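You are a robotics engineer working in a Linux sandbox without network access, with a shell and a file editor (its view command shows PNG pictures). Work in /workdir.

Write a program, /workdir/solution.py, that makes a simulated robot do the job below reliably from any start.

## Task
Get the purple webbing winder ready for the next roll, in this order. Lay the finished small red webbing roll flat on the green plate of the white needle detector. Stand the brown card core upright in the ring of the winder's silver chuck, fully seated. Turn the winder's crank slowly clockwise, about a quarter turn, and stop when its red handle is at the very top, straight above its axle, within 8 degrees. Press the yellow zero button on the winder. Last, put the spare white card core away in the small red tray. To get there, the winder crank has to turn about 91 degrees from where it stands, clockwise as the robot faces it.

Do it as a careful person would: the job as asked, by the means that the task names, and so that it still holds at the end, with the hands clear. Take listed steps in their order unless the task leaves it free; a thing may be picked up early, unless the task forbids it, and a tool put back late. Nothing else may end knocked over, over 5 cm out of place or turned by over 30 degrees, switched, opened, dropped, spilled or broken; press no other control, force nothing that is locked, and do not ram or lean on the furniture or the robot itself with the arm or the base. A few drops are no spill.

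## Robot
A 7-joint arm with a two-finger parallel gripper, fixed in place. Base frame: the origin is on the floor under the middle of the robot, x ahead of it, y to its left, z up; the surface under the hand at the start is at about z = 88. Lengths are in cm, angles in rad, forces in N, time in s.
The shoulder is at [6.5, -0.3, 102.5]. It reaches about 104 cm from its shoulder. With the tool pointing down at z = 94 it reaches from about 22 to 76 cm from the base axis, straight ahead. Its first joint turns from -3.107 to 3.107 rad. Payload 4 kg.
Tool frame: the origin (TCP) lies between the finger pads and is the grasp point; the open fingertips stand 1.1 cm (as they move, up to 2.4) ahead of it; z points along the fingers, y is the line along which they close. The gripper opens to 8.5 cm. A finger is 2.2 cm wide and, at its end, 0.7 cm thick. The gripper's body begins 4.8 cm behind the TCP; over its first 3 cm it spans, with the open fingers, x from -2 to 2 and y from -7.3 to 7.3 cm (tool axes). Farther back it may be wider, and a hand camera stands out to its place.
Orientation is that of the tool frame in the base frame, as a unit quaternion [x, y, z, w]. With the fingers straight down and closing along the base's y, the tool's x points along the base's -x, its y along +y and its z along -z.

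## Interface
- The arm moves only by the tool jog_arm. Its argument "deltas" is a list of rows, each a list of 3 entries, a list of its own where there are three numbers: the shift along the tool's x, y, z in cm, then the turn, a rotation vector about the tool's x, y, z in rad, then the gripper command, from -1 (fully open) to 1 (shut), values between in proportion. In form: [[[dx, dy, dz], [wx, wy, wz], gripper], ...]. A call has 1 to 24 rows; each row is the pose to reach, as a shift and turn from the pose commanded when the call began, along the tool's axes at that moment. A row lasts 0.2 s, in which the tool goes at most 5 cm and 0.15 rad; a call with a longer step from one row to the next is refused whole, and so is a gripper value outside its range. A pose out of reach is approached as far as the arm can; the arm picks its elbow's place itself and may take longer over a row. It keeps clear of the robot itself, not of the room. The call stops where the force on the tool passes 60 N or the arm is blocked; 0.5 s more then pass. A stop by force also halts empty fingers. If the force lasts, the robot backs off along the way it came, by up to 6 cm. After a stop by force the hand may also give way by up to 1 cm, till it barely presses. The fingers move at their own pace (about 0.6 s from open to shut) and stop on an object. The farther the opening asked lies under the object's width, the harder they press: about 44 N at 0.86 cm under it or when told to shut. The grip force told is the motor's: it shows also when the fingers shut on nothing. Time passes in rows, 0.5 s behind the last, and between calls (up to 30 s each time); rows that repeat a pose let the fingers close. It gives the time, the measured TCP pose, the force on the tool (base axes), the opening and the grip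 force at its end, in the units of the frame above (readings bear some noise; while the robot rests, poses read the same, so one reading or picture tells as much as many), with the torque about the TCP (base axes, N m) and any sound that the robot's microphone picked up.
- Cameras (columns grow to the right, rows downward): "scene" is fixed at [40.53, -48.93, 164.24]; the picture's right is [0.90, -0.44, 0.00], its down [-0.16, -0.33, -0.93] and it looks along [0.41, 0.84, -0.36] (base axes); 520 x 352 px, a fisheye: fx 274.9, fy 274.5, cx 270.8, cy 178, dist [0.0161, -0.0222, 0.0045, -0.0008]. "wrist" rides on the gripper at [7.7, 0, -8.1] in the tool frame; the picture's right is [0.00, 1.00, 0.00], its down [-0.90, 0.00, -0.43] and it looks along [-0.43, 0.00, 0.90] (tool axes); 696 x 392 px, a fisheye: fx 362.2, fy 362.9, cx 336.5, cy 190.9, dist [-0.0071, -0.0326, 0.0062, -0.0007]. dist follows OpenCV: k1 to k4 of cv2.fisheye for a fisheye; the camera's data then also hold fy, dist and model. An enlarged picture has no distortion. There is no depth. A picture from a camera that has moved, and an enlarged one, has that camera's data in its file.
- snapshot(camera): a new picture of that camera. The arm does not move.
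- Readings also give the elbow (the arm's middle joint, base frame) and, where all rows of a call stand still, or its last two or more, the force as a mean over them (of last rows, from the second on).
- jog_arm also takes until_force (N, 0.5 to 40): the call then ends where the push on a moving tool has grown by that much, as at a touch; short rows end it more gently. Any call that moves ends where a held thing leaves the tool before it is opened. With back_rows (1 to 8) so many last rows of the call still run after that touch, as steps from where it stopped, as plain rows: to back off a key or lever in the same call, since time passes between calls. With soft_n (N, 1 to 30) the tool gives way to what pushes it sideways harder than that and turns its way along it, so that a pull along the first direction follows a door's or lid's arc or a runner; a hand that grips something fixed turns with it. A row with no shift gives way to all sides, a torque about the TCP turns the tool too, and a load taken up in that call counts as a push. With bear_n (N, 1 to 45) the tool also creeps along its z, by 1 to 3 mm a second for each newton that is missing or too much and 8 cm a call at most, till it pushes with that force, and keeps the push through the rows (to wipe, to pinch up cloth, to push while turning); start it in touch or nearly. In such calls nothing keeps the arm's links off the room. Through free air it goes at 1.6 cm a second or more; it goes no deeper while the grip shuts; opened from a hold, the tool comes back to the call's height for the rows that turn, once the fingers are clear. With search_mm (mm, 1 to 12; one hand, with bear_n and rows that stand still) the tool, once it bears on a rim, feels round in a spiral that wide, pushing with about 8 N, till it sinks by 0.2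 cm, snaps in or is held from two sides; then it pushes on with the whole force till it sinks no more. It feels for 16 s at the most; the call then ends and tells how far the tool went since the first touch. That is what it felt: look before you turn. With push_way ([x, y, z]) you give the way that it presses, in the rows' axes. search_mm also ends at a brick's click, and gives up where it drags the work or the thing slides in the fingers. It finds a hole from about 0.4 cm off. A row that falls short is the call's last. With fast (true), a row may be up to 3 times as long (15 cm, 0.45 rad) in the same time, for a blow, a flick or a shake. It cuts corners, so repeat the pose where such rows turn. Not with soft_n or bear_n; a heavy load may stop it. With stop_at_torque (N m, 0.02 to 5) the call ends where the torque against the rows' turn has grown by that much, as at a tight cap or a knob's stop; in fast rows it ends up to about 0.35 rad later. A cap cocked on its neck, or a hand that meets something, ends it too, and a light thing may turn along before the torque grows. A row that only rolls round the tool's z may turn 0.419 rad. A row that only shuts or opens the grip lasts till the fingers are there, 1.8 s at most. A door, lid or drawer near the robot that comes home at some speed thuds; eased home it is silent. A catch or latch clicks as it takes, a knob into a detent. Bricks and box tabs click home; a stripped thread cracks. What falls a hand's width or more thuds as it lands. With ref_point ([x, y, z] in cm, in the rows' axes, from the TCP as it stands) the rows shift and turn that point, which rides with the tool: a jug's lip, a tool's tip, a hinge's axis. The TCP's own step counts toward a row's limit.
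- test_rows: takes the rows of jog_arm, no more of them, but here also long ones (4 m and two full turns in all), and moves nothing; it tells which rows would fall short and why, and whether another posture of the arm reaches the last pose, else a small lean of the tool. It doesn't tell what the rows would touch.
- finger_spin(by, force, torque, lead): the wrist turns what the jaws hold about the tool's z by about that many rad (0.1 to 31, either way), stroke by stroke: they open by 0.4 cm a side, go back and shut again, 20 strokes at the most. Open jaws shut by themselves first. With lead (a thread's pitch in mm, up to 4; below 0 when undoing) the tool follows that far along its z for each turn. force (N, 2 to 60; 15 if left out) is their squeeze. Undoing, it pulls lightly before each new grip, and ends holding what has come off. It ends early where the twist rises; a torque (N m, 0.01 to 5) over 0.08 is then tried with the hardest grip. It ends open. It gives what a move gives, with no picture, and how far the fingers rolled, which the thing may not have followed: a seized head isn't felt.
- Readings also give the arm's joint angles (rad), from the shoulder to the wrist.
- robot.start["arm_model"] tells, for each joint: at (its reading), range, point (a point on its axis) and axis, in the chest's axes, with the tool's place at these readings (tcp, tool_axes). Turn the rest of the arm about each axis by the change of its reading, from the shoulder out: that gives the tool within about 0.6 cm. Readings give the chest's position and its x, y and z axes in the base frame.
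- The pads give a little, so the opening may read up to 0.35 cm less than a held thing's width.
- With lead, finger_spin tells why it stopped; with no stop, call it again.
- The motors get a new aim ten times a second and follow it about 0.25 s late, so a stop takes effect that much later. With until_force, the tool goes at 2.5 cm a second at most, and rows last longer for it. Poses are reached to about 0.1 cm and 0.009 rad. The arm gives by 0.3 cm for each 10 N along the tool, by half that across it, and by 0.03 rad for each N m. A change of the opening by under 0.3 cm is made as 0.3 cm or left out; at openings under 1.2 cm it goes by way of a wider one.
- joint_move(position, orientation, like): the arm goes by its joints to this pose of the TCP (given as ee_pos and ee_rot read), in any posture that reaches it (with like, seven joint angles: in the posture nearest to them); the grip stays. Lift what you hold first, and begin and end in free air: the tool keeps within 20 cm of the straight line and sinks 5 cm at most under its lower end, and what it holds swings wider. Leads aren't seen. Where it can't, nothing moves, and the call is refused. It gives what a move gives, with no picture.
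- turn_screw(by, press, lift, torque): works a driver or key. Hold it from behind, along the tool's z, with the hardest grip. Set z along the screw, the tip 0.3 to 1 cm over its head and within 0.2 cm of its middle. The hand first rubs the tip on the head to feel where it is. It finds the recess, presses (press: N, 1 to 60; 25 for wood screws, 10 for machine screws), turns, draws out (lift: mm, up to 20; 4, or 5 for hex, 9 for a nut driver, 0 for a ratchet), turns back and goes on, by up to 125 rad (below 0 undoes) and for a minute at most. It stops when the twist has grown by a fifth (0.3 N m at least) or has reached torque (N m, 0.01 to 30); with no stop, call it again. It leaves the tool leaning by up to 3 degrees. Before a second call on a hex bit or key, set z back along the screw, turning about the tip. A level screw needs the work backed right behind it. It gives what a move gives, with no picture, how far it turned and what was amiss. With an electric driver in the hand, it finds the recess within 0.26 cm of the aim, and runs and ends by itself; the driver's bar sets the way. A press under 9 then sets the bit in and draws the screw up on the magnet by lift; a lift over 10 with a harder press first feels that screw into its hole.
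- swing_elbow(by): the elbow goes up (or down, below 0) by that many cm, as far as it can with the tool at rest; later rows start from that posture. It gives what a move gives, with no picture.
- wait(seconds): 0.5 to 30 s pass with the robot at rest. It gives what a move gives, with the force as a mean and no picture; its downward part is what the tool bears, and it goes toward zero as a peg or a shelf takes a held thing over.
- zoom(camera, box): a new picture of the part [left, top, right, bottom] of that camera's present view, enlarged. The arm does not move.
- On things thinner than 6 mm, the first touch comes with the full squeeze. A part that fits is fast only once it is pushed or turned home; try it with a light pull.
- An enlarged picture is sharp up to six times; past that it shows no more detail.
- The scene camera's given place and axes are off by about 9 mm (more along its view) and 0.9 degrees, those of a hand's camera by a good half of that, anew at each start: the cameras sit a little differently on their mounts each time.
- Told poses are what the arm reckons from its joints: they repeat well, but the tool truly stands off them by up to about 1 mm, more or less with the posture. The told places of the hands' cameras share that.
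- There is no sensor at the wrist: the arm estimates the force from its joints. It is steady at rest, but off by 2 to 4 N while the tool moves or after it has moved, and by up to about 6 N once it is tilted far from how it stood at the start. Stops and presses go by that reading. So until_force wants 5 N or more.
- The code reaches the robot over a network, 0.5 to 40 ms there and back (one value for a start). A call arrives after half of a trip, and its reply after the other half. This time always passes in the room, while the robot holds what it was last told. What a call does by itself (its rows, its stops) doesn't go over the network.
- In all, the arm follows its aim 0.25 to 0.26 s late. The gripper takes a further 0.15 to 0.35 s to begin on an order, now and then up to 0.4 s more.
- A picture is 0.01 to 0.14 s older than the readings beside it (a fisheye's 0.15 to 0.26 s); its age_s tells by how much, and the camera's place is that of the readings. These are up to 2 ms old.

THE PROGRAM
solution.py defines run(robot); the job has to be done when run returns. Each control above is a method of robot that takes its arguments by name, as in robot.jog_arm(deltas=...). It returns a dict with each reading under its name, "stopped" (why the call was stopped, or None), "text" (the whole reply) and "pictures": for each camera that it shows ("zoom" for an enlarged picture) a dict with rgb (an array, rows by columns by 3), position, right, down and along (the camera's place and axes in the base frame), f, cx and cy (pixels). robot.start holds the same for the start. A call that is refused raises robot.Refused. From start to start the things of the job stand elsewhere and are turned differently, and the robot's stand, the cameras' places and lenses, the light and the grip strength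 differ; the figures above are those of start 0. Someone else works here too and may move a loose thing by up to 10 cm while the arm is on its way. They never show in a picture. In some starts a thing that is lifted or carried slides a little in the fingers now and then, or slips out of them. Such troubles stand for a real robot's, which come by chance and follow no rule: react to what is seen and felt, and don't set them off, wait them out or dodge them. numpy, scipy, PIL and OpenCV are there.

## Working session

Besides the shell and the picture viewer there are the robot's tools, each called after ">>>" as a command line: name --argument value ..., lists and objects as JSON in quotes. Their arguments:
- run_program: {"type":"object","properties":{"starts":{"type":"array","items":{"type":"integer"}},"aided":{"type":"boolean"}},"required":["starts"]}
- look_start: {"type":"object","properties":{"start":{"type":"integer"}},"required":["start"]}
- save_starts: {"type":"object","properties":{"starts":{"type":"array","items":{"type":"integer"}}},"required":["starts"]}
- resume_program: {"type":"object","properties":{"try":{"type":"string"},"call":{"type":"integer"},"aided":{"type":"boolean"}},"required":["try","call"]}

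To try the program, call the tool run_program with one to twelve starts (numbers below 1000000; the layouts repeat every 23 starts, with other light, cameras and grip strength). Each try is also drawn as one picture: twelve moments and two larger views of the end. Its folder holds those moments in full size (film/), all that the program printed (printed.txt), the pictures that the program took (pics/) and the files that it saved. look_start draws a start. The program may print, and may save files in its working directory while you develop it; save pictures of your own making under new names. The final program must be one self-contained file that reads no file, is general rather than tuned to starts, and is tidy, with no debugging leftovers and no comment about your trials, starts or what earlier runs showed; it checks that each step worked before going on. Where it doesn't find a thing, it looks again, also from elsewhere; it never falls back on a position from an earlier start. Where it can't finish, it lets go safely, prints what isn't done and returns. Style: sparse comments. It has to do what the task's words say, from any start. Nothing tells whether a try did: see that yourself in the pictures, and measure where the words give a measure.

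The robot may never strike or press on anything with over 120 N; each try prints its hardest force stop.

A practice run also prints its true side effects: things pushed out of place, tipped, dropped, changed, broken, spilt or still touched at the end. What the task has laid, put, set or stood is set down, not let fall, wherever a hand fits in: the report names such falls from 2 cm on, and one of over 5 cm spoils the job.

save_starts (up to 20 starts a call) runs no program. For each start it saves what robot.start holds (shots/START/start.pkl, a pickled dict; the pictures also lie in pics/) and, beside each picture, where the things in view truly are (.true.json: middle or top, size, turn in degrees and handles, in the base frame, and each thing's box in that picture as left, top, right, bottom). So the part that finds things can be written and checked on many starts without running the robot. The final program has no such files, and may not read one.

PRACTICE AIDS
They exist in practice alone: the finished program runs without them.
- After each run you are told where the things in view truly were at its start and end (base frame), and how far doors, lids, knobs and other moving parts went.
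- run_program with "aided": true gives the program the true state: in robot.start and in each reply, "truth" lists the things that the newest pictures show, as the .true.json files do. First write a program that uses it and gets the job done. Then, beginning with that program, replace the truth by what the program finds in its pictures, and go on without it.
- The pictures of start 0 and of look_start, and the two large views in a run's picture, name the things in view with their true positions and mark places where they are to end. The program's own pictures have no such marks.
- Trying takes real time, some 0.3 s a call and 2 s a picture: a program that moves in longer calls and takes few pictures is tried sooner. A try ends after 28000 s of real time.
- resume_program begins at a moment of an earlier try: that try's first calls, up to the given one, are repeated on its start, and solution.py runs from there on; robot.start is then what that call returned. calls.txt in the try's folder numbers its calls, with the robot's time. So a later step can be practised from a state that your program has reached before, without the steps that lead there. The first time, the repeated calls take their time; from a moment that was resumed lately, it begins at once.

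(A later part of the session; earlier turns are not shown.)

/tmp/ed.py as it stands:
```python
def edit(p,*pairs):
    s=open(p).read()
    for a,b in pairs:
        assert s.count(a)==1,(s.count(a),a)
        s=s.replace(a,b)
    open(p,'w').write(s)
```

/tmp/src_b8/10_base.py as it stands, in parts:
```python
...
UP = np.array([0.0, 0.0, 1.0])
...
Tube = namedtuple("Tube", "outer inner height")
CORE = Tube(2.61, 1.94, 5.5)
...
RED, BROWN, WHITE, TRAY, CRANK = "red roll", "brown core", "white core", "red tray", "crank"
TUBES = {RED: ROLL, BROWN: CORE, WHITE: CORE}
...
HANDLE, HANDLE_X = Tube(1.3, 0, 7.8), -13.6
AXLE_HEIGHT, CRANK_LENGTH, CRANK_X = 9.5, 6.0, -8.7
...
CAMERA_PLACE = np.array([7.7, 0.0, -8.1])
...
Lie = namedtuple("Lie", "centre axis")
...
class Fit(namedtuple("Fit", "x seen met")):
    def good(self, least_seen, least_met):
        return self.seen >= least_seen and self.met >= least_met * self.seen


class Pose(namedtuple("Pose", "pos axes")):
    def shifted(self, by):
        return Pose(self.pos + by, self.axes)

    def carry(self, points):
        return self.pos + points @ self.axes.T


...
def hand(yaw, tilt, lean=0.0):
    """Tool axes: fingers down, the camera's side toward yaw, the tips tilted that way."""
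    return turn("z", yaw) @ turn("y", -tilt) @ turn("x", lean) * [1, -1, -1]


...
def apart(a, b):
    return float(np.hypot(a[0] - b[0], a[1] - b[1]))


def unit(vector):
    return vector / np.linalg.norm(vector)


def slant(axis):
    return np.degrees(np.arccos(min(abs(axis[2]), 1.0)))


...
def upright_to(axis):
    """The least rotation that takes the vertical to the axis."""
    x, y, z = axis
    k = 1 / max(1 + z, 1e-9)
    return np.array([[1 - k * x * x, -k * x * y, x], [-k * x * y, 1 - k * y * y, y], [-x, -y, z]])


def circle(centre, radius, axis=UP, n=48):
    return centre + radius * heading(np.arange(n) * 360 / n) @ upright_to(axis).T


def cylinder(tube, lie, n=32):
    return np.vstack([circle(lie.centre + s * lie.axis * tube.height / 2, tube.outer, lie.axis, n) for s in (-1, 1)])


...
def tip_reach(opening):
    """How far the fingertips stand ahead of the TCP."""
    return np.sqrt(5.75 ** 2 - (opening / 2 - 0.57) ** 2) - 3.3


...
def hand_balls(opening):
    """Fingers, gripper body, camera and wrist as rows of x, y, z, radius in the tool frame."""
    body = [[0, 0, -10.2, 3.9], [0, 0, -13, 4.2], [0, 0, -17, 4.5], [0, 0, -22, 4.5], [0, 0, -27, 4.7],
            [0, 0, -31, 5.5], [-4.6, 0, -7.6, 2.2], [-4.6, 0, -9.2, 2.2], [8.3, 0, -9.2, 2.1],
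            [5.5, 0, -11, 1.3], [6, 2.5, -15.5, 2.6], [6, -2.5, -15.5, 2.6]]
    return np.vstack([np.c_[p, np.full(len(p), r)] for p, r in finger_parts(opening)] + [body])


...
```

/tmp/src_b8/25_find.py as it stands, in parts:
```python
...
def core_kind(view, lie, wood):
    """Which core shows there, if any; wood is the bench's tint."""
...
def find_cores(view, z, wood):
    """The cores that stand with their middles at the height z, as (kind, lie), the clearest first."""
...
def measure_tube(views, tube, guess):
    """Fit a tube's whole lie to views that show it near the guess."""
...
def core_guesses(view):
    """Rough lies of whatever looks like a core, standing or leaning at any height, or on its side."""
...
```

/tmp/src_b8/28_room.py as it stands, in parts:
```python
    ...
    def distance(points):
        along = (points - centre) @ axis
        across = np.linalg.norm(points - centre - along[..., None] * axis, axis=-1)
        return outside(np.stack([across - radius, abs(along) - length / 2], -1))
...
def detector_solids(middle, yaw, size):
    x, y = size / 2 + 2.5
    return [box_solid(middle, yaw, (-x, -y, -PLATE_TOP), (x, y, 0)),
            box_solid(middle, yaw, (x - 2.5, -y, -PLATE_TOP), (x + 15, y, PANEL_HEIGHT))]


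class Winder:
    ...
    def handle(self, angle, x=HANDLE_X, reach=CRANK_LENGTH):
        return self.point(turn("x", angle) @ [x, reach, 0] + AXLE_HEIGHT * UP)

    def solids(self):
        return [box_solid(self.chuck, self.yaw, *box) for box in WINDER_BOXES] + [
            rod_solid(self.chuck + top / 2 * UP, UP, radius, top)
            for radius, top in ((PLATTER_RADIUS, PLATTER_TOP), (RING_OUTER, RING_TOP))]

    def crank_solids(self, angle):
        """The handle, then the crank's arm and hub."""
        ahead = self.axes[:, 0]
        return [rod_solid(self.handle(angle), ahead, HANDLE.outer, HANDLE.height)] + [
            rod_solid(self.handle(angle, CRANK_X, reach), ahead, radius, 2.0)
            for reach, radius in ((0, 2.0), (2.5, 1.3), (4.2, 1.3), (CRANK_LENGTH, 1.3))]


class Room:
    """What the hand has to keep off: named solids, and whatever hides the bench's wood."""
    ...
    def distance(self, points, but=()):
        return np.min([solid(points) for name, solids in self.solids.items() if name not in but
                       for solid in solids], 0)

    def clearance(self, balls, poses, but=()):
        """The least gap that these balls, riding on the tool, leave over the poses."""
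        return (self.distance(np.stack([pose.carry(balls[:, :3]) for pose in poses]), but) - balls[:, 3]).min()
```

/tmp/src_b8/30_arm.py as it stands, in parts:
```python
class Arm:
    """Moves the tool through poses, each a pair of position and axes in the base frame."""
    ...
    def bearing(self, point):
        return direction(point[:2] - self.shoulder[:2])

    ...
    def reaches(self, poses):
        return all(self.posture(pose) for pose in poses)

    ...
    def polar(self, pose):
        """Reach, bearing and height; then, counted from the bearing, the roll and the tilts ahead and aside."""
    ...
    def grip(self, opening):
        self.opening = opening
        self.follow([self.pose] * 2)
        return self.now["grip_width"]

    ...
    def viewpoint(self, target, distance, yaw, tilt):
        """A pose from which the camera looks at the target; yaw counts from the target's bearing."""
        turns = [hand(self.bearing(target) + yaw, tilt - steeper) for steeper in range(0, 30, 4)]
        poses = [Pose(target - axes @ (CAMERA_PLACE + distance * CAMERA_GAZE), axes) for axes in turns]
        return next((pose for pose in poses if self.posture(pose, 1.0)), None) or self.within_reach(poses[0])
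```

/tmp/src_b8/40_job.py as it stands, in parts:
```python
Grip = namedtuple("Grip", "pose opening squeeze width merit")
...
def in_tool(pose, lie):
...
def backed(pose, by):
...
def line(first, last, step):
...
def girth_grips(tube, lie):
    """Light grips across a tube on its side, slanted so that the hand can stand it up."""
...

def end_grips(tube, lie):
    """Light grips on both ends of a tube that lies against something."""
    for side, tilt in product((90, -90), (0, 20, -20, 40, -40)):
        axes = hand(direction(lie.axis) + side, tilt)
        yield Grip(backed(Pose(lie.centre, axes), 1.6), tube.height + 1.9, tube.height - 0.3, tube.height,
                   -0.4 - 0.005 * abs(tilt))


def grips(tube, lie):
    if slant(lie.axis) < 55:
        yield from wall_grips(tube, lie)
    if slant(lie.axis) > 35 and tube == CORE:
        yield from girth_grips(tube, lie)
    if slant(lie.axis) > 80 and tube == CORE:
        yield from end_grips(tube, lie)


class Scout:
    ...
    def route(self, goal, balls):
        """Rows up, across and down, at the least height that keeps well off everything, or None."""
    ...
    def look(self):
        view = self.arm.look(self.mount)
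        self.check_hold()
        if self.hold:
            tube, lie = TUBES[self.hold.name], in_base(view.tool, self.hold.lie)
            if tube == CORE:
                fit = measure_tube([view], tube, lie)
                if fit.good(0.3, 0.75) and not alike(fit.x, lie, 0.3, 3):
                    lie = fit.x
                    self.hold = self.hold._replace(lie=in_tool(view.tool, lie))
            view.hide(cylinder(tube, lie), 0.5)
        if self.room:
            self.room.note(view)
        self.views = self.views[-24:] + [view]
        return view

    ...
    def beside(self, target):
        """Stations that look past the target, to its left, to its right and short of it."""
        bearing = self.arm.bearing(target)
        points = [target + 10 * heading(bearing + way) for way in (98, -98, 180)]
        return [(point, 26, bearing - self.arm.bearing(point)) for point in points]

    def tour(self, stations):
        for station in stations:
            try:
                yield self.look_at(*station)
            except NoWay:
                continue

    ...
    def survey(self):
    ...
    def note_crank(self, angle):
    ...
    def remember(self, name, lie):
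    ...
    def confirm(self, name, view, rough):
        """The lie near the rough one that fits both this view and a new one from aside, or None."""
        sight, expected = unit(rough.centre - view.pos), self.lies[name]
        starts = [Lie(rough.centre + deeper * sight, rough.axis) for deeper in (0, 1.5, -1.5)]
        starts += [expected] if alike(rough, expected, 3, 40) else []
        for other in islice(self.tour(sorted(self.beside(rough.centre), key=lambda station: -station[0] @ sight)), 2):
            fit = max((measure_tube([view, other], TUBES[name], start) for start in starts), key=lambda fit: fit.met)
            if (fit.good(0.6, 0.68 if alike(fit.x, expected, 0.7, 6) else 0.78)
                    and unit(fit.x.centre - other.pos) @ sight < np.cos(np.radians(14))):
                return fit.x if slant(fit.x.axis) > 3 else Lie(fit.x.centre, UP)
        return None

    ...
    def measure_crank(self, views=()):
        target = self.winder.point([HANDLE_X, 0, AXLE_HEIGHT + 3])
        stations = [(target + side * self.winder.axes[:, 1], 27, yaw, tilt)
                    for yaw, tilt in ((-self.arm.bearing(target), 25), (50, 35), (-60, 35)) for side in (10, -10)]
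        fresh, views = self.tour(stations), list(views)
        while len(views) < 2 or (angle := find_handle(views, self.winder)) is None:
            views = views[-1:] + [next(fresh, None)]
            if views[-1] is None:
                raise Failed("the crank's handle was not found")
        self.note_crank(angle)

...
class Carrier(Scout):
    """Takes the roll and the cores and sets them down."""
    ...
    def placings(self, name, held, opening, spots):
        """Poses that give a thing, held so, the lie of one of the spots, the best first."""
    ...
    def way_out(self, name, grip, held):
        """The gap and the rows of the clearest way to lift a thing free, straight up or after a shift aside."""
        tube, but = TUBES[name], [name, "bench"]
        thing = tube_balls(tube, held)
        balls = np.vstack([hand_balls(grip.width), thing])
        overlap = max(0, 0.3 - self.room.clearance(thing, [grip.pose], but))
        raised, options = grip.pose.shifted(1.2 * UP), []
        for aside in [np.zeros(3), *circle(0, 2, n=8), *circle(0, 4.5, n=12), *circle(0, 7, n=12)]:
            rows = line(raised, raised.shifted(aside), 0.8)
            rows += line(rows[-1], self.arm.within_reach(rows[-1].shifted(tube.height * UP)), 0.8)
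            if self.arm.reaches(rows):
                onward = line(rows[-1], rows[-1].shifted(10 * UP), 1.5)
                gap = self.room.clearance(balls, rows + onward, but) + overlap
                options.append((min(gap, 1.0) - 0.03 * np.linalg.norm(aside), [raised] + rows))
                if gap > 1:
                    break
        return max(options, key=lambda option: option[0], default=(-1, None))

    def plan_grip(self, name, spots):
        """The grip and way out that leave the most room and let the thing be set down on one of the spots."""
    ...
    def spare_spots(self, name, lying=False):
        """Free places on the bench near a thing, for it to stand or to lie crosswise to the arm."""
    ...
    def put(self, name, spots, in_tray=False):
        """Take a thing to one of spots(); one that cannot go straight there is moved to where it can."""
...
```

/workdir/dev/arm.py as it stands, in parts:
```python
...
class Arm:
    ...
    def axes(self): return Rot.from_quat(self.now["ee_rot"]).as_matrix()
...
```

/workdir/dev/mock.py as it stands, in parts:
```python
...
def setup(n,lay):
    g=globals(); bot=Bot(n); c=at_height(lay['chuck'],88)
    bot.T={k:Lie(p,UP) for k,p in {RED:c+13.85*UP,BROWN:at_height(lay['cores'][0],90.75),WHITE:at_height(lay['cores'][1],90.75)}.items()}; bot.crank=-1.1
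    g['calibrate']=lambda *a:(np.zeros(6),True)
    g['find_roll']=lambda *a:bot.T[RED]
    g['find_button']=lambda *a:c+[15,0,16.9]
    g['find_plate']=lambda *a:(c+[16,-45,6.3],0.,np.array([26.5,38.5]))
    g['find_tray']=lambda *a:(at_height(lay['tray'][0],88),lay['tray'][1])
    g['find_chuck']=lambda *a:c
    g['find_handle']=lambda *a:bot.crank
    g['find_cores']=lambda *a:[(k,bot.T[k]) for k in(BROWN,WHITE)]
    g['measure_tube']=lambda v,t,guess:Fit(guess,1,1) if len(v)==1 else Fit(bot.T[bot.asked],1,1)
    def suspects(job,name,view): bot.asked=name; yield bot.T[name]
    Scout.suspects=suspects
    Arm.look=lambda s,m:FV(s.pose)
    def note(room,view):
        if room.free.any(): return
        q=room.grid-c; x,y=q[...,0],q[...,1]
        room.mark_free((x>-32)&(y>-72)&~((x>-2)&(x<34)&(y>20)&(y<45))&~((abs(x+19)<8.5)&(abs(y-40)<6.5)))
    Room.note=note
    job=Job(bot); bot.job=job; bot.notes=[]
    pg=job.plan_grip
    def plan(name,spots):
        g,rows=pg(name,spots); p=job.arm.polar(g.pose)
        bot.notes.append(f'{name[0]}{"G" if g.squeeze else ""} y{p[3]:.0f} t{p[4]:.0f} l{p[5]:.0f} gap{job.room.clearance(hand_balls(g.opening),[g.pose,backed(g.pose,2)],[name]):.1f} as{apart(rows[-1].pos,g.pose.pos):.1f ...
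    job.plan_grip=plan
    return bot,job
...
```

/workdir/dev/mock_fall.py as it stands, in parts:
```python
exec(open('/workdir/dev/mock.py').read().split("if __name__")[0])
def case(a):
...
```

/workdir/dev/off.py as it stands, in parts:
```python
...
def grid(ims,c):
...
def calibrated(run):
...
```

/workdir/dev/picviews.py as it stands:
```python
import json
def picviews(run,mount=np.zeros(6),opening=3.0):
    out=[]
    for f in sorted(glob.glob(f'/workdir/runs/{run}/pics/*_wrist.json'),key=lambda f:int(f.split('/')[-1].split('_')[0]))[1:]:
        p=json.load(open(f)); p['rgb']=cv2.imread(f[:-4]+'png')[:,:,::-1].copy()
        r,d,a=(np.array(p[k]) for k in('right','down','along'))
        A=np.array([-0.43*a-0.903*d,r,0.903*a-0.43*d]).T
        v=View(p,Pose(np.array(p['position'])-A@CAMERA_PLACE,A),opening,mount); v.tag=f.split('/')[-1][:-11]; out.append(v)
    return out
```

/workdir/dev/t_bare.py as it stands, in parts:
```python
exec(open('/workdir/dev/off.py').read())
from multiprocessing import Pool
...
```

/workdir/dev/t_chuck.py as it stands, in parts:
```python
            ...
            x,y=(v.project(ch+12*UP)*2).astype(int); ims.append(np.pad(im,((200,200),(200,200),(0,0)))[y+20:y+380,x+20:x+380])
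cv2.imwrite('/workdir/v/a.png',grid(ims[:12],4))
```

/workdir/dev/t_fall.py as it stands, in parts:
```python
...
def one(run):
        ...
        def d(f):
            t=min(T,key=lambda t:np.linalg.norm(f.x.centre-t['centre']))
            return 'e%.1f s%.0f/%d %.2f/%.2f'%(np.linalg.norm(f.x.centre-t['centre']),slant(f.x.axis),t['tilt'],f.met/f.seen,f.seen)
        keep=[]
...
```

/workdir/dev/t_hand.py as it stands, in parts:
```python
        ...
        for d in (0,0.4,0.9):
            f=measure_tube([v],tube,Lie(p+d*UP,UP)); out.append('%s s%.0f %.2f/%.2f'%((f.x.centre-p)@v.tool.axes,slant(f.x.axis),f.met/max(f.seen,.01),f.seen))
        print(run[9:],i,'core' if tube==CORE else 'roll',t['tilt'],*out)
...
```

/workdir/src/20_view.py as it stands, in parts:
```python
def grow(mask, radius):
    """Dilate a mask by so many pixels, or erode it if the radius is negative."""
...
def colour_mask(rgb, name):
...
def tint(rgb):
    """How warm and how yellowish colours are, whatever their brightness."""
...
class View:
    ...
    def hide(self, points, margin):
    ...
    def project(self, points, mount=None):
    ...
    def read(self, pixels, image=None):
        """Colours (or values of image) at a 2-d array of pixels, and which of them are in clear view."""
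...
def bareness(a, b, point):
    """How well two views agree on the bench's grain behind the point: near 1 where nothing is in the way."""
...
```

```bash
cd /workdir; cat > /tmp/e2.py <<'E'
exec(open('/tmp/ed.py').read())
edit('/workdir/src/28_room.py',
('''    def crank_solids(self, angle):''','''    def crank_outlines(self, angle):
        """Corners of the handle, of the crank's arm and of its hub."""
        def disc(radius, reach):
            return cylinder(Tube(radius, 0, 1.6), Lie(self.handle(angle, CRANK_X, reach), ahead))

        ahead = self.axes[:, 0]
        return [cylinder(HANDLE, Lie(self.handle(angle), ahead)), np.vstack([disc(1, 0), disc(1, CRANK_LENGTH)]),
                disc(1.7, 0)]

    def crank_solids(self, angle):'''),
('''    def clearance(self, balls, poses, but=()):''','''    def hidden(self, points, eye, but):
        """The share of the points that something hides from the eye."""
        rays = points + np.linspace(0.04, 0.8, 25)[:, None, None] * (eye - points)
        return (self.distance(rays, but).min(0) < 0).mean()

    def clearance(self, balls, poses, but=()):'''))
edit('/workdir/src/40_job.py',
('''def end_grips(tube, lie):''','''def side_grips(tube, lie):
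    """Light grips across a standing tube, for one that stands under something."""
    top, width = lie.axis * np.copysign(1, lie.axis[2]), 2 * tube.outer
    for tilt, yaw, back in product((40, 52, 64), range(0, 360, 15), (0.4, 1.1)):
        pose = backed(Pose(lie.centre + 0.6 * top, upright_to(top) @ hand(yaw, tilt)), back)
        yield Grip(pose, width + 1.9, width - 0.3, width, -0.7 - 0.005 * abs(tilt - 45) - 0.3 * back)


def end_grips(tube, lie):'''),
('''    if slant(lie.axis) > 35 and tube == CORE:
        yield from girth_grips(tube, lie)
''','''    if tube == CORE:
        yield from (girth_grips if slant(lie.axis) > 35 else side_grips)(tube, lie)
'''),
('''            view.hide(cylinder(tube, lie), 0.5)
''','''            view.hide(cylinder(tube, lie), 0.5)
        if self.crank is not None:
            for corners in self.winder.crank_outlines(self.crank):
                view.hide(corners, 0.15)
'''),
('''    def tour(self, stations):''','''    def second_sights(self, name, target, sight):
        """Stations that show the top of a thing unhidden and from another side than along the sight, best first."""
        def merit(station):
            eye = self.arm.viewpoint(*station).carry(CAMERA_PLACE)
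            hidden = self.room.hidden(circle(target + CORE.height / 2 * UP, CORE.outer, n=16), eye, [name, "clutter"])
            return min(np.linalg.norm(unit(target - eye) - sight), 0.6) - hidden - 0.15 * (len(station) > 3)

        slanting = [(target, 27, yaw, 62) for yaw in (0, 45, -45, 90, -90)]
        return sorted(self.beside(target) + slanting, key=merit, reverse=True)

    def tour(self, stations):'''),
('''        for other in islice(self.tour(sorted(self.beside(rough.centre), key=lambda station: -station[0] @ sight)), 2):
            fit = max((measure_tube([view, other], TUBES[name], start) for start in starts), key=lambda fit: fit.met)
''','''        for other in islice(self.tour(self.second_sights(name, rough.centre, sight)), 2):
            fit = max((measure_tube([view, other], TUBES[name], start) for start in starts), key=lambda fit: fit.met)
            if slant(fit.x.axis) > 35 and bareness(view, other, fit.x.centre) > 0.75:
                return None
'''),
('''        fresh, views = self.tour(stations), list(views)
''','''        fresh, views, self.crank = self.tour(stations), list(views), None
'''))
E
python /tmp/e2.py
cat > /tmp/a.py <<'E'
exec(open('/workdir/dev/off.py').read()); exec(open('/workdir/dev/picviews.py').read())
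V,m,ok=calibrated('035_start60418')
ch=np.array([55.8,27,88]); W=Winder(ch,ch+[15,0,16.9])
wood=np.median(np.concatenate([tint(view.smooth[colour_mask(view.rgb, "brown") & view.clear]) for view in V[:4]]),0)
c=np.array([43,32.6,90.75]); ims=[]
for i in range(10,24):
    v=V[i]
    for k in W.crank_outlines(-0.1): v.hide(k,0.15)
    f=measure_tube([v],CORE,Lie(c,UP))
    print(i,[(k,l.centre) for k,l in find_cores(v,90.75,wood)],'%.2f/%.2f'%(f.met/max(f.seen,.01),f.seen),core_kind(v,Lie(c,UP),wood))
    im=v.rgb[:,:,::-1].copy(); im[grow(v.clear,1)&~v.clear]=(0,255,0)
    x,y=v.project(c).astype(int); ims.append(cv2.resize(np.pad(im,((200,200),(200,200),(0,0)))[y+100:y+300,x+100:x+300],None,fx=1.6,fy=1.6))
cv2.imwrite('/workdir/v/a.png',grid(ims,5))
P=picviews('032_start60418',m)
room=Room(ch,wood); room.put('w',W.solids()); room.put('det',detector_solids(*[p for p in map(find_plate,V[:6]) if p][-1]))
for i in (63,64,65,66,67,73,74,75):
    v=P[i]; fits=[measure_tube([v],CORE,g) for g in core_guesses(v) if apart(g.centre,[61,8])<9]
    fits=sorted([f for f in fits if f.good(.5,.7) and core_kind(v,f.x,wood)==BROWN],key=lambda f:-f.met)[:2]
    for f in fits:
        for j in range(i+1,i+5):
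            g=measure_tube([v,P[j]],CORE,f.x); print(i,j,g.x.centre,'s%.0f %.2f/%.2f'%(slant(g.x.axis),g.met/max(g.seen,.01),g.seen),'bare %.2f'%bareness(v,P[j],g.x.centre))
E
python /tmp/a.py
```

```text
10 [('white core', array([30.43, 44.38, 90.75])), ('brown core', array([43.06, 32.58, 90.75]))] 0.86/0.47 brown core
11 [('white core', array([30.39, 44.41, 90.75]))] 0.97/0.25 None
12 [('white core', array([30.42, 44.34, 90.75])), ('brown core', array([43.09, 32.57, 90.75]))] 0.82/0.66 brown core
13 [('white core', array([30.38, 44.47, 90.75]))] 0.96/0.32 None
14 [('white core', array([30.38, 44.36, 90.75])), ('brown core', array([43.08, 32.61, 90.75]))] 0.90/0.56 brown core
15 [('white core', array([30.4 , 44.34, 90.75]))] 0.90/0.51 brown core
16 [] 0.74/0.57 brown core
17 [('white core', array([30.44, 44.33, 90.75])), ('brown core', array([43.07, 32.58, 90.75])), ('white core', array([59.06, 51.65, 90.75]))] 0.86/0.54 brown core
18 [('white core', array([30.38, 44.47, 90.75]))] 0.96/0.30 None
19 [('white core', array([30.47, 44.37, 90.75])), ('brown core', array([43.08, 32.58, 90.75]))] 0.95/0.55 brown core
20 [] 0.89/0.28 None
21 [] 0.00/0.00 None
22 [] 0.00/0.00 None
23 [('brown core', array([43.12, 32.61, 90.75])), ('white core', array([30.49, 44.42, 90.75]))] 0.87/0.70 brown core
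64 65 [59.8   9.25 92.23] s88 0.67/1.00 bare 0.90
64 66 [60.94  8.22 90.92] s81 0.71/1.00 bare 0.95
64 67 [59.75  9.3  92.32] s89 0.64/1.00 bare 0.89
64 68 [60.08  9.01 91.88] s88 0.47/1.00 bare 0.95
64 65 [59.69  9.37 91.98] s81 0.69/1.00 bare 0.89
64 66 [59.88  9.17 91.79] s82 0.54/1.00 bare 0.95
64 67 [59.92  9.1  91.57] s80 0.64/1.00 bare 0.85
64 68 [59.71  9.28 91.89] s81 0.35/1.00 bare 0.95
66 67 [60.4   6.38 91.14] s90 0.53/1.00 bare 0.89
66 68 [60.55  6.08 90.89] s82 0.74/1.00 bare 0.98
66 69 [60.28  6.2  91.42] s84 0.52/1.00 bare 0.85
66 70 [60.54  6.1  90.81] s81 0.75/0.78 bare 0.31
73 74 [ 57.03   4.83 101.12] s80 0.45/0.92 bare 0.90
73 75 [ 57.15   4.72 101.3 ] s82 0.49/0.81 bare 0.76
73 76 [ 57.     4.64 101.41] s79 0.45/0.78 bare 0.49
73 77 [ 57.23   4.59 101.49] s84 0.51/0.90 bare 0.75
```

View /workdir/v/a.png

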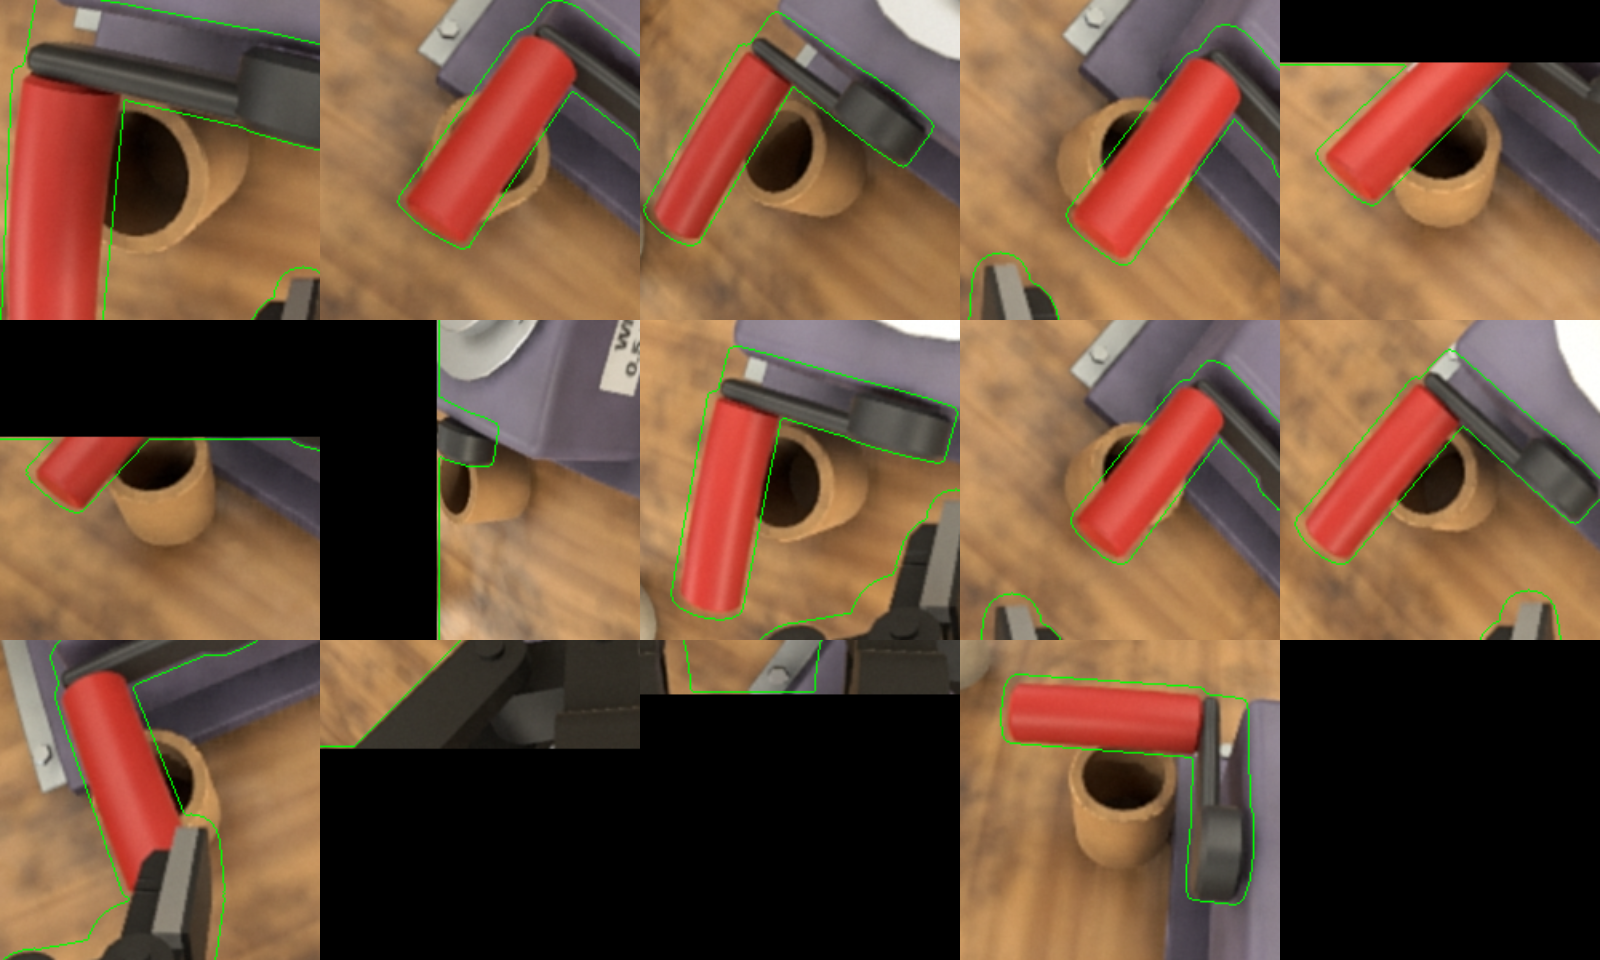

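```bash
cd /workdir; cat > /tmp/e3.py <<'E'
exec(open('/tmp/ed.py').read())
edit('/workdir/src/28_room.py',
('''        def disc(radius, reach):
            return cylinder(Tube(radius, 0, 1.6), Lie(self.handle(angle, CRANK_X, reach), ahead))

        ahead = self.axes[:, 0]
        return [cylinder(HANDLE, Lie(self.handle(angle), ahead)), np.vstack([disc(1, 0), disc(1, CRANK_LENGTH)]),
                disc(1.7, 0)]
''','''        def rod(radius, length, x, reach):
            return cylinder(Tube(radius, 0, length), Lie(self.handle(angle, x, reach), self.axes[:, 0]))

        arm = np.vstack([rod(0.9, 0.5, CRANK_X - 0.6, reach) for reach in (0, CRANK_LENGTH)])
        return [rod(HANDLE.outer, HANDLE.height, HANDLE_X, CRANK_LENGTH), arm, rod(1.7, 1.6, CRANK_X, 0)]
'''))
edit('/workdir/src/40_job.py',('fit.good(0.6, 0.68 if alike','fit.good(0.5, 0.68 if alike'))
edit('/workdir/dev/mock.py',("    Arm.look=lambda","    g['bareness']=lambda *a:0\n    Arm.look=lambda"))
E
python /tmp/e3.py; OMP_NUM_THREADS=1 python dev/mock.py
cat > dev/mock_grid.py <<'E'
exec(open('/workdir/dev/mock.py').read().split("if __name__")[0])
def case(a):
    n,name=a; bot,job=setup(n,L[n]); job.survey(); c=job.winder.chuck; room=job.room
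    job.remember(RED,Lie(job.plate[0]+[-3,0,1.25],UP)); room.solids.pop(WHITE if name==BROWN else BROWN)
    if name==WHITE: job.remember(BROWN,Lie(job.winder.seat,UP)); job.note_crank(90)
    out=[f'L{n} chuck {c[:2]} {name}']
    for x in (-12.7,-14,-15.5,-17,-19,-21):
        row=''
        for y in np.arange(14,-9,-1.5):
            lie=Lie(c+[x,y,2.75],UP); job.remember(name,lie)
            if room.distance(lie.centre,[name,'bench'])<2.6: row+='  .  '; continue
            spots=[Lie(job.winder.seat,UP)] if name==BROWN else [Lie(job.tray[0]+3.1*UP,UP)]
            for k,sp in enumerate((spots,job.spare_spots(name))):
                try:
                    g,rows=Carrier.plan_grip(job,name,sp); row+='%s%.1f '%(('SW','sw')[k][g.squeeze==0],min(2,room.clearance(hand_balls(g.opening),[backed(g.pose,b) for b in (0,1.2,2.5,4.5)],[name,'bench']))); break
                except NoWay: pass
            else: row+='XXXX '
        out.append('%5.1f '%x+row)
    return '\n'.join(out)
from multiprocessing import Pool
seen={}
for n in range(23): seen.setdefault(tuple(L[n]['chuck'][:2]),n)
print(seen)
with Pool(2) as p:
    for o in p.imap(case,[(n,name) for name in [{'b':BROWN,'w':WHITE}[k] for k in sys.argv[1]] for n in (list(map(int,sys.argv[2:])) or seen.values())]): print(o,flush=True)
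E
OMP_NUM_THREADS=1 timeout 450 python dev/mock_grid.py b 20 0
```

```text
0 FAIL TypeError("Arm.viewpoint() missing 1 required positional argument: 'tilt'")['take_stock', 'examine', 'search', 'finder', '<genexpr>', 'confirm', 'second_sights', 'merit'] rows 187 calls 17 bad 0 2s r y-2 t0 l0 gap0.9 as2.0 
1 FAIL TypeError("Arm.viewpoint() missing 1 required positional argument: 'tilt'")['take_stock', 'examine', 'search', 'finder', '<genexpr>', 'confirm', 'second_sights', 'merit'] rows 191 calls 17 bad 0 1s r y5 t0 l0 gap0.9 as2.0 
2 FAIL TypeError("Arm.viewpoint() missing 1 required positional argument: 'tilt'")['take_stock', 'examine', 'search', 'finder', '<genexpr>', 'confirm', 'second_sights', 'merit'] rows 187 calls 17 bad 0 2s r y-6 t0 l0 gap0.9 as2.0 
3 FAIL TypeError("Arm.viewpoint() missing 1 required positional argument: 'tilt'")['take_stock', 'examine', 'search', 'finder', '<genexpr>', 'confirm', 'second_sights', 'merit'] rows 193 calls 18 bad 0 2s r y-5 t0 l0 gap0.9 as2.0 
4 FAIL TypeError("Arm.viewpoint() missing 1 required positional argument: 'tilt'")['take_stock', 'examine', 'search', 'finder', '<genexpr>', 'confirm', 'second_sights', 'merit'] rows 193 calls 18 bad 0 2s r y-5 t0 l0 gap0.9 as2.0 
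5 FAIL TypeError("Arm.viewpoint() missing 1 required positional argument: 'tilt'")['take_stock', 'examine', 'search', 'finder', '<genexpr>', 'confirm', 'second_sights', 'merit'] rows 190 calls 17 bad 0 2s r y2 t0 l0 gap0.9 as2.0 
6 FAIL TypeError("Arm.viewpoint() missing 1 required positional argument: 'tilt'")['take_stock', 'examine', 'search', 'finder', '<genexpr>', 'confirm', 'second_sights', 'merit'] rows 193 calls 17 bad 0 1s r y0 t0 l0 gap0.9 as2.0 
7 FAIL TypeError("Arm.viewpoint() missing 1 required positional argument: 'tilt'")['take_stock', 'examine', 'search', 'finder', '<genexpr>', 'confirm', 'second_sights', 'merit'] rows 193 calls 18 bad 0 2s r y-5 t0 l0 gap0.9 as2.0 
8 FAIL TypeError("Arm.viewpoint() missing 1 required positional argument: 'tilt'")['take_stock', 'examine', 'search', 'finder', '<genexpr>', 'confirm', 'second_sights', 'merit'] rows 193 calls 18 bad 0 2s r y-5 t0 l0 gap0.9 as2.0 
9 FAIL TypeError("Arm.viewpoint() missing 1 required positional argument: 'tilt'")['take_stock', 'examine', 'search', 'finder', '<genexpr>', 'confirm', 'second_sights', 'merit'] rows 200 calls 18 bad 0 1s r y42 t0 l0 gap0.9 as2.0 
10 FAIL TypeError("Arm.viewpoint() missing 1 required positional argument: 'tilt'")['take_stock', 'examine', 'search', 'finder', '<genexpr>', 'confirm', 'second_sights', 'merit'] rows 193 calls 18 bad 0 2s r y-5 t0 l0 gap0.9 as2.0 
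11 FAIL TypeError("Arm.viewpoint() missing 1 required positional argument: 'tilt'")['take_stock', 'examine', 'search', 'finder', '<genexpr>', 'confirm', 'second_sights', 'merit'] rows 193 calls 18 bad 0 2s r y-5 t0 l0 gap0.9 as2.0 
12 FAIL TypeError("Arm.viewpoint() missing 1 required positional argument: 'tilt'")['take_stock', 'examine', 'search', 'finder', '<genexpr>', 'confirm', 'second_sights', 'merit'] rows 193 calls 17 bad 0 1s r y0 t0 l0 gap0.9 as2.0 
13 FAIL TypeError("Arm.viewpoint() missing 1 required positional argument: 'tilt'")['take_stock', 'examine', 'search', 'finder', '<genexpr>', 'confirm', 'second_sights', 'merit'] rows 196 calls 18 bad 0 2s r y-5 t0 l0 gap0.9 as2.0 
14 FAIL TypeError("Arm.viewpoint() missing 1 required positional argument: 'tilt'")['take_stock', 'examine', 'search', 'finder', '<genexpr>', 'confirm', 'second_sights', 'merit'] rows 187 calls 17 bad 0 2s r y-2 t0 l0 gap0.9 as2.0 
15 FAIL TypeError("Arm.viewpoint() missing 1 required positional argument: 'tilt'")['take_stock', 'examine', 'search', 'finder', '<genexpr>', 'confirm', 'second_sights', 'merit'] rows 191 calls 17 bad 0 1s r y5 t0 l0 gap0.9 as2.0 
16 FAIL TypeError("Arm.viewpoint() missing 1 required positional argument: 'tilt'")['take_stock', 'examine', 'search', 'finder', '<genexpr>', 'confirm', 'second_sights', 'merit'] rows 196 calls 17 bad 0 1s r y0 t0 l0 gap0.9 as2.0 
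17 FAIL TypeError("Arm.viewpoint() missing 1 required positional argument: 'tilt'")['take_stock', 'examine', 'search', 'finder', '<genexpr>', 'confirm', 'second_sights', 'merit'] rows 193 calls 18 bad 0 2s r y-5 t0 l0 gap0.9 as2.0 
18 FAIL TypeError("Arm.viewpoint() missing 1 required positional argument: 'tilt'")['take_stock', 'examine', 'search', 'finder', '<genexpr>', 'confirm', 'second_sights', 'merit'] rows 196 calls 17 bad 0 1s r y0 t0 l0 gap0.9 as2.0 
19 FAIL TypeError("Arm.viewpoint() missing 1 required positional argument: 'tilt'")['take_stock', 'examine', 'search', 'finder', '<genexpr>', 'confirm', 'second_sights', 'merit'] rows 200 calls 18 bad 0 1s r y42 t0 l0 gap0.9 as2.0 
20 FAIL TypeError("Arm.viewpoint() missing 1 required positional argument: 'tilt'")['take_stock', 'examine', 'search', 'finder', '<genexpr>', 'confirm', 'second_sights', 'merit'] rows 187 calls 17 bad 0 2s r y-2 t0 l0 gap0.9 as2.0 
21 FAIL TypeError("Arm.viewpoint() missing 1 required positional argument: 'tilt'")['take_stock', 'examine', 'search', 'finder', '<genexpr>', 'confirm', 'second_sights', 'merit'] rows 193 calls 18 bad 0 2s r y-5 t0 l0 gap0.9 as2.0 
22 FAIL TypeError("Arm.viewpoint() missing 1 required positional argument: 'tilt'")['take_stock', 'examine', 'search', 'finder', '<genexpr>', 'confirm', 'second_sights', 'merit'] rows 192 calls 18 bad 0 2s r y-0 t0 l0 gap0.9 as2.0 
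{(55.8, 27.0): 0, (60.8, 22.0): 1, (55.8, 32.0): 2, (50.8, 27.0): 3, (55.8, 22.0): 5, (60.8, 27.0): 6, (60.8, 32.0): 9, (50.8, 22.0): 22}
L20 chuck [55.8 27. ] brown core
-12.7 W2.0 W2.0 W1.8 W1.3 W0.7 S0.3 S0.6 XXXX W0.5 W1.1 W1.2 W1.9 W1.4 W1.2 W2.0 W1.5 
-14.0 W2.0 W2.0 W1.8 W1.3 W0.7 S1.1 S1.1 W0.3 W1.0 W1.5 W1.3 W1.3 W1.3 W1.2 W1.3 W1.4 
-15.5 W2.0 W2.0 W1.1 W1.3 W0.7 S1.8 S1.5 W1.2 W1.7 W1.5 W1.2 W1.8 W1.2 W1.3 W1.3 W1.4 
-17.0 W2.0 W2.0 W1.5 W1.3 W0.7 S1.8 S2.0 W1.2 W1.6 W1.4 W1.7 W1.8 W2.0 W1.5 W1.5 W1.6 
-19.0 W2.0 W2.0 W1.7 W1.6 W1.2 W1.1 W1.1 W1.8 W1.3 W2.0 W1.7 W1.8 W1.3 W2.0 W2.0 W2.0 
-21.0 W2.0 W2.0 W1.6 W1.4 W1.4 W1.4 W1.4 W1.7 W1.7 W2.0 W1.7 W1.8 W2.0 W2.0 W2.0 W2.0 
L0 chuck [55.8 27. ] brown core
-12.7 W2.0 W2.0 W1.8 W1.3 W0.7 S0.3 S0.6 XXXX W0.5 W1.1 W1.2 W1.9 W1.4 W1.2 W2.0 W1.5 
-14.0 W2.0 W2.0 W1.8 W1.3 W0.7 S1.1 S1.1 W0.3 W1.0 W1.5 W1.3 W1.3 W1.3 W1.2 W1.3 W1.4 
-15.5 W2.0 W2.0 W1.1 W1.3 W0.7 S1.8 S1.5 W1.2 W1.7 W1.5 W1.2 W1.8 W1.2 W1.3 W1.3 W1.4 
-17.0 W2.0 W2.0 W1.5 W1.3 W0.7 S1.8 S2.0 W1.2 W1.6 W1.4 W1.7 W1.8 W2.0 W1.5 W1.5 W1.6 
-19.0 W2.0 W2.0 W1.7 W1.6 W1.2 W1.1 W1.1 W1.8 W1.3 W2.0 W1.7 W1.8 W1.3 W2.0 W2.0 W2.0 
-21.0 W2.0 W2.0 W1.6 W1.4 W1.4 W1.4 W1.4 W1.7 W1.7 W2.0 W1.7 W1.8 W2.0 W2.0 W2.0 W2.0 
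```

```bash
cd /workdir; cat > /tmp/e4.py <<'E'
exec(open('/tmp/ed.py').read())
edit('/workdir/src/40_job.py',
('''return [(point, 26, bearing - self.arm.bearing(point)) for point in points]''','''return [(point, 26, bearing - self.arm.bearing(point), 28) for point in points]'''),
('''- hidden - 0.15 * (len(station) > 3)''','''- hidden - 0.005 * station[3]'''))
E
python /tmp/e4.py; OMP_NUM_THREADS=1 python dev/mock.py
cat > /tmp/a.py <<'E'
exec(open('/workdir/dev/mock.py').read().split("if __name__")[0])
bot,job=setup(0,L[0]); job.survey(); c=job.winder.chuck; room=job.room; name=BROWN
job.remember(RED,Lie(job.plate[0]+[-3,0,1.25],UP)); room.solids.pop(WHITE)
def wg(tube,lie,tilt,bite,extra):
    top=UP; wall=tube.outer-tube.inner
    for yaw in range(0,360,15):
        axes = upright_to(top) @ hand(yaw, tilt)
        middle = lie.centre + (tube.height - bite) / 2 * top - (tip_reach(wall) - bite / 2) * axes[:, 2]
        for side in (-1, 1):
            yield Grip(Pose(middle + side * (tube.inner + wall / 2) * axes[:, 1], axes), wall + extra, 0.0, wall, 0)
def best(G):
    return max([room.clearance(hand_balls(g.opening),[backed(g.pose,b) for b in (0,1.2,2.5,4.5,6.7)],[name,'bench']) for g in G if job.arm.reaches([g.pose,backed(g.pose,6.7)])]+[-9])
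for x,y in product((-12.62,-13.3),(2.5,3,3.5,4,4.5,5,6,7)):
    lie=Lie(c+[x,y,2.75],UP); job.remember(name,lie)
    print(x,y,*['%5.1f'%best(wg(CORE,lie,*a)) for a in ((24,2.7,2.3),(24,2.7,1.4),(24,1.8,2.3),(24,1.8,1.4),(36,2.0,2.3),(36,1.8,1.4))],'|','%5.1f'%best(side_grips(CORE,lie)),'%5.1f'%best([g._replace(opening=g.opening-.9) for g in side_grips(CORE,lie)]))
E
python /tmp/a.py
```

```text
0 ok rows 768 calls 68 bad 0 7s r y-2 t0 l0 gap0.9 as2.0 | b y31 t21 l12 gap1.2 as4.5 | w y4 t0 l0 gap2.9 as0.0 
1 ok rows 758 calls 67 bad 0 8s r y5 t0 l0 gap0.9 as2.0 | b y7 t0 l0 gap1.6 as0.0 | w y3 t0 l0 gap2.9 as0.0 
2 ok rows 769 calls 67 bad 0 6s r y-6 t0 l0 gap0.9 as2.0 | b y-36 t0 l0 gap2.9 as1.0 | w y-2 t0 l0 gap2.0 as0.0 
3 ok rows 772 calls 68 bad 0 7s r y-5 t0 l0 gap0.9 as2.0 | b y-5 t0 l0 gap2.9 as0.0 | w y20 t0 l0 gap1.8 as0.0 
4 ok rows 775 calls 69 bad 0 7s r y-5 t0 l0 gap0.9 as2.0 | b y-1 t0 l0 gap2.9 as0.0 | w y49 t0 l0 gap2.4 as0.0 
5 ok rows 755 calls 67 bad 0 7s r y2 t0 l0 gap0.9 as2.0 | b y4 t0 l0 gap2.9 as0.0 | w y1 t0 l0 gap2.9 as0.0 
6 ok rows 774 calls 67 bad 0 6s r y0 t0 l0 gap0.9 as2.0 | b y5 t0 l0 gap2.9 as0.0 | w y-2 t12 l-0 gap2.7 as0.0 
7 ok rows 784 calls 69 bad 0 8s r y-5 t0 l0 gap0.9 as2.0 | b y3 t0 l0 gap1.8 as0.0 | w y7 t0 l0 gap2.9 as0.0 
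8 ok rows 782 calls 69 bad 0 8s r y-5 t0 l0 gap0.9 as2.0 | b y-7 t0 l0 gap1.6 as0.0 | w y38 t9 l7 gap2.1 as1.0 
9 ok rows 786 calls 69 bad 0 7s r y42 t0 l0 gap0.9 as2.0 | b y2 t24 l1 gap1.6 as2.0 | w y16 t0 l0 gap2.9 as1.0 
10 ok rows 769 calls 68 bad 0 7s r y-5 t0 l0 gap0.9 as2.0 | b y6 t12 l1 gap1.4 as2.0 | w y-2 t0 l0 gap2.9 as0.0 
11 ok rows 774 calls 69 bad 0 8s r y-5 t0 l0 gap0.9 as2.0 | b y-3 t0 l0 gap2.5 as0.0 | w y4 t0 l0 gap2.9 as0.0 
12 ok rows 761 calls 67 bad 0 5s r y0 t0 l0 gap0.9 as2.0 | b y-0 t0 l0 gap2.9 as0.0 | w y0 t0 l0 gap2.8 as2.0 
13 ok rows 784 calls 69 bad 0 7s r y-5 t0 l0 gap0.9 as2.0 | b y-1 t0 l0 gap1.6 as0.0 | w y5 t0 l0 gap2.9 as0.0 
14 ok rows 762 calls 67 bad 0 5s r y-2 t0 l0 gap0.9 as2.0 | b y5 t0 l0 gap1.6 as0.0 | w y-5 t0 l0 gap2.9 as0.0 
15 ok rows 752 calls 66 bad 0 5s r y5 t0 l0 gap0.9 as2.0 | b y-6 t0 l0 gap1.2 as2.0 | w y27 t11 l5 gap1.6 as0.0 
16 ok rows 746 calls 66 bad 0 4s r y0 t0 l0 gap0.9 as2.0 | b y3 t0 l0 gap1.9 as0.0 | w y28 t0 l0 gap2.8 as2.0 
17 ok rows 768 calls 68 bad 0 5s r y-5 t0 l0 gap0.9 as2.0 | b y1 t0 l0 gap1.4 as0.0 | w y-3 t0 l0 gap2.5 as0.0 
18 ok rows 753 calls 66 bad 0 4s r y0 t0 l0 gap0.9 as2.0 | b y24 t11 l5 gap1.6 as2.0 | w y-1 t0 l0 gap2.9 as0.0 
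19 ok rows 776 calls 68 bad 0 4s r y42 t0 l0 gap0.9 as2.0 | b y-2 t0 l0 gap1.6 as0.0 | w y5 t0 l0 gap2.9 as0.0 
20 ok rows 761 calls 68 bad 0 5s r y-2 t0 l0 gap0.9 as2.0 | b y-18 t11 l-4 gap1.3 as2.0 | w y1 t0 l0 gap2.9 as0.0 
21 ok rows 775 calls 68 bad 0 5s r y-5 t0 l0 gap0.9 as2.0 | b y-7 t0 l0 gap1.6 as0.0 | w y-3 t24 l-1 gap1.4 as2.0 
22 ok rows 762 calls 68 bad 0 5s r y-0 t0 l0 gap0.9 as2.0 | b y2 t0 l0 gap2.9 as0.0 | w y-22 t0 l0 gap2.6 as0.0 
-12.62 2.5   0.1   0.3   0.3   0.5   0.5   0.7 |  -0.0  -0.0
-12.62 3  -0.3  -0.2  -0.1   0.2   0.2   0.3 |   0.2   0.2
-12.62 3.5  -0.4  -0.4  -0.1  -0.0   0.0   0.2 |   0.3   0.3
-12.62 4  -0.4  -0.4  -0.3  -0.4   0.0   0.2 |   0.5   0.5
-12.62 4.5  -0.6  -0.7  -0.4  -0.7  -0.1  -0.1 |   0.7   0.6
-12.62 5  -0.8  -0.9  -0.7  -0.6  -0.5  -0.5 |   0.7   0.6
-12.62 6  -1.1  -1.1  -1.3  -1.2  -0.3  -0.3 |   0.6   0.5
-12.62 7  -0.2  -0.1  -0.3  -0.2   0.4   0.5 |   0.7   0.6
-13.3 2.5   0.3   0.3   0.6   0.6   0.9   1.0 |   0.2   0.4
-13.3 3   0.2   0.2   0.4   0.5   0.8   0.9 |   0.6   0.5
-13.3 3.5   0.1   0.2  -0.0   0.0   0.7   0.8 |   0.8   0.8
-13.3 4  -0.3  -0.3  -0.3  -0.3   0.4   0.3 |   0.8   0.8
-13.3 4.5  -0.5  -0.6  -0.4  -0.3   0.0  -0.1 |   0.8   0.8
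-13.3 5  -0.6  -0.6  -0.4  -0.3  -0.2  -0.5 |   0.8   0.8
-13.3 6  -1.1  -1.1  -1.3  -1.2  -0.3  -0.3 |   0.8   0.8
-13.3 7  -0.2  -0.1  -0.3  -0.2   0.4   0.5 |   0.8   0.8
```

```bash
cd /workdir; cat > /tmp/a.py <<'E'
exec(open('/workdir/dev/mock.py').read().split("if __name__")[0])
bot,job=setup(0,L[0]); job.survey(); c=job.winder.chuck; room=job.room; name=BROWN
job.remember(RED,Lie(job.plate[0]+[-3,0,1.25],UP)); room.solids.pop(WHITE)
spots=[Lie(job.winder.seat,UP)]
for x,y in ((-12.7,3.5),(-12.62,3),(-12.5,5.6)):
    lie=Lie(c+[x,y,2.75],UP); job.remember(name,lie); print(x,y)
    for g in side_grips(CORE,lie):
        way=[backed(g.pose,b) for b in (0,1.2,2.5,4.5,6.7)]
        gap=room.clearance(hand_balls(g.opening),way,[name,'bench'])
        if gap>0 and job.arm.reaches([way[0],way[-1]]):
            held=in_tool(g.pose,lie)
            print('  ',job.arm.polar(g.pose)[3:],'gap %.2f'%gap,'bench %.2f'%room.clearance(hand_balls(g.opening),way[:1],[name]),'out %.2f'%job.way_out(name,g,held)[0],'route',bool(job.route(way[-1],hand_balls(g.opening))),'place',len(job.placings(name,held,g.opening,spots)))
E
python /tmp/a.py
```

```text
-12.7 3.5
   [-100.57  -11.74  -62.91] gap 0.21 bench 0.21 out -0.69 route True place 6
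   [-85.59   4.92 -63.81] gap 0.27 bench 0.27 out -0.34 route True place 6
   [-70.53  21.34 -60.34] gap 0.37 bench 0.37 out -0.45 route True place 6
   [-54.76  36.92 -52.27] gap 0.18 bench 0.18 out -0.69 route True place 5
-12.62 3
   [-100.06  -11.18  -63.02] gap 0.02 bench 0.02 out -0.61 route True place 6
   [-70.    21.88 -60.14] gap 0.15 bench 0.15 out -0.45 route True place 6
   [-54.24  37.4  -51.93] gap 0.03 bench 0.03 out -0.69 route True place 5
-12.5 5.6
   [-102.26  -13.59  -62.54] gap 0.27 bench 0.27 out -0.12 route True place 6
   [-87.29   3.03 -63.93] gap 0.27 bench 0.27 out 0.09 route True place 6
   [-72.23  19.53 -60.95] gap 0.57 bench 0.57 out -0.09 route True place 6
   [-56.49  35.33 -53.36] gap 0.47 bench 0.47 out -0.11 route True place 5
   [-57.1   34.76 -53.74] gap 0.30 bench 0.83 out -0.01 route True place 6
```

```bash
cd /workdir; cat > /tmp/e5.py <<'E'
exec(open('/tmp/ed.py').read())
edit('/workdir/src/40_job.py',
('''        raised, options = grip.pose.shifted(1.2 * UP), []
        for aside in [np.zeros(3), *circle(0, 2, n=8), *circle(0, 4.5, n=12), *circle(0, 7, n=12)]:
            rows = line(raised, raised.shifted(aside), 0.8)
''','''        asides, options = [np.zeros(3), *circle(0, 2, n=8), *circle(0, 4.5, n=12), *circle(0, 7.5, n=18)], []
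        for lift, aside in product((1.2, 0.3), asides):
            raised = grip.pose.shifted(lift * UP)
            rows = line(raised, raised.shifted(aside), 0.8)
'''),
('''                options.append((min(gap, 1.0) - 0.03 * np.linalg.norm(aside), [raised] + rows))
''','''                options.append((min(gap, 1.0) - 0.02 * np.linalg.norm(aside) - 0.1 * (lift < 1), [raised] + rows))
'''))
E
python /tmp/e5.py; python /tmp/a.py
```

```text
-12.7 3.5
   [-100.57  -11.74  -62.91] gap 0.21 bench 0.21 out -0.43 route True place 6
   [-85.59   4.92 -63.81] gap 0.27 bench 0.27 out 0.09 route True place 6
   [-70.53  21.34 -60.34] gap 0.37 bench 0.37 out 0.12 route True place 6
   [-54.76  36.92 -52.27] gap 0.18 bench 0.18 out -0.42 route True place 5
-12.62 3
   [-100.06  -11.18  -63.02] gap 0.02 bench 0.02 out -0.21 route True place 6
   [-70.    21.88 -60.14] gap 0.15 bench 0.15 out -0.18 route True place 6
   [-54.24  37.4  -51.93] gap 0.03 bench 0.03 out -0.29 route True place 5
-12.5 5.6
   [-102.26  -13.59  -62.54] gap 0.27 bench 0.27 out 0.25 route True place 6
   [-87.29   3.03 -63.93] gap 0.27 bench 0.27 out 0.62 route True place 6
   [-72.23  19.53 -60.95] gap 0.57 bench 0.57 out 0.32 route True place 6
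   [-56.49  35.33 -53.36] gap 0.47 bench 0.47 out 0.18 route True place 5
   [-57.1   34.76 -53.74] gap 0.30 bench 0.83 out 0.18 route True place 6
```

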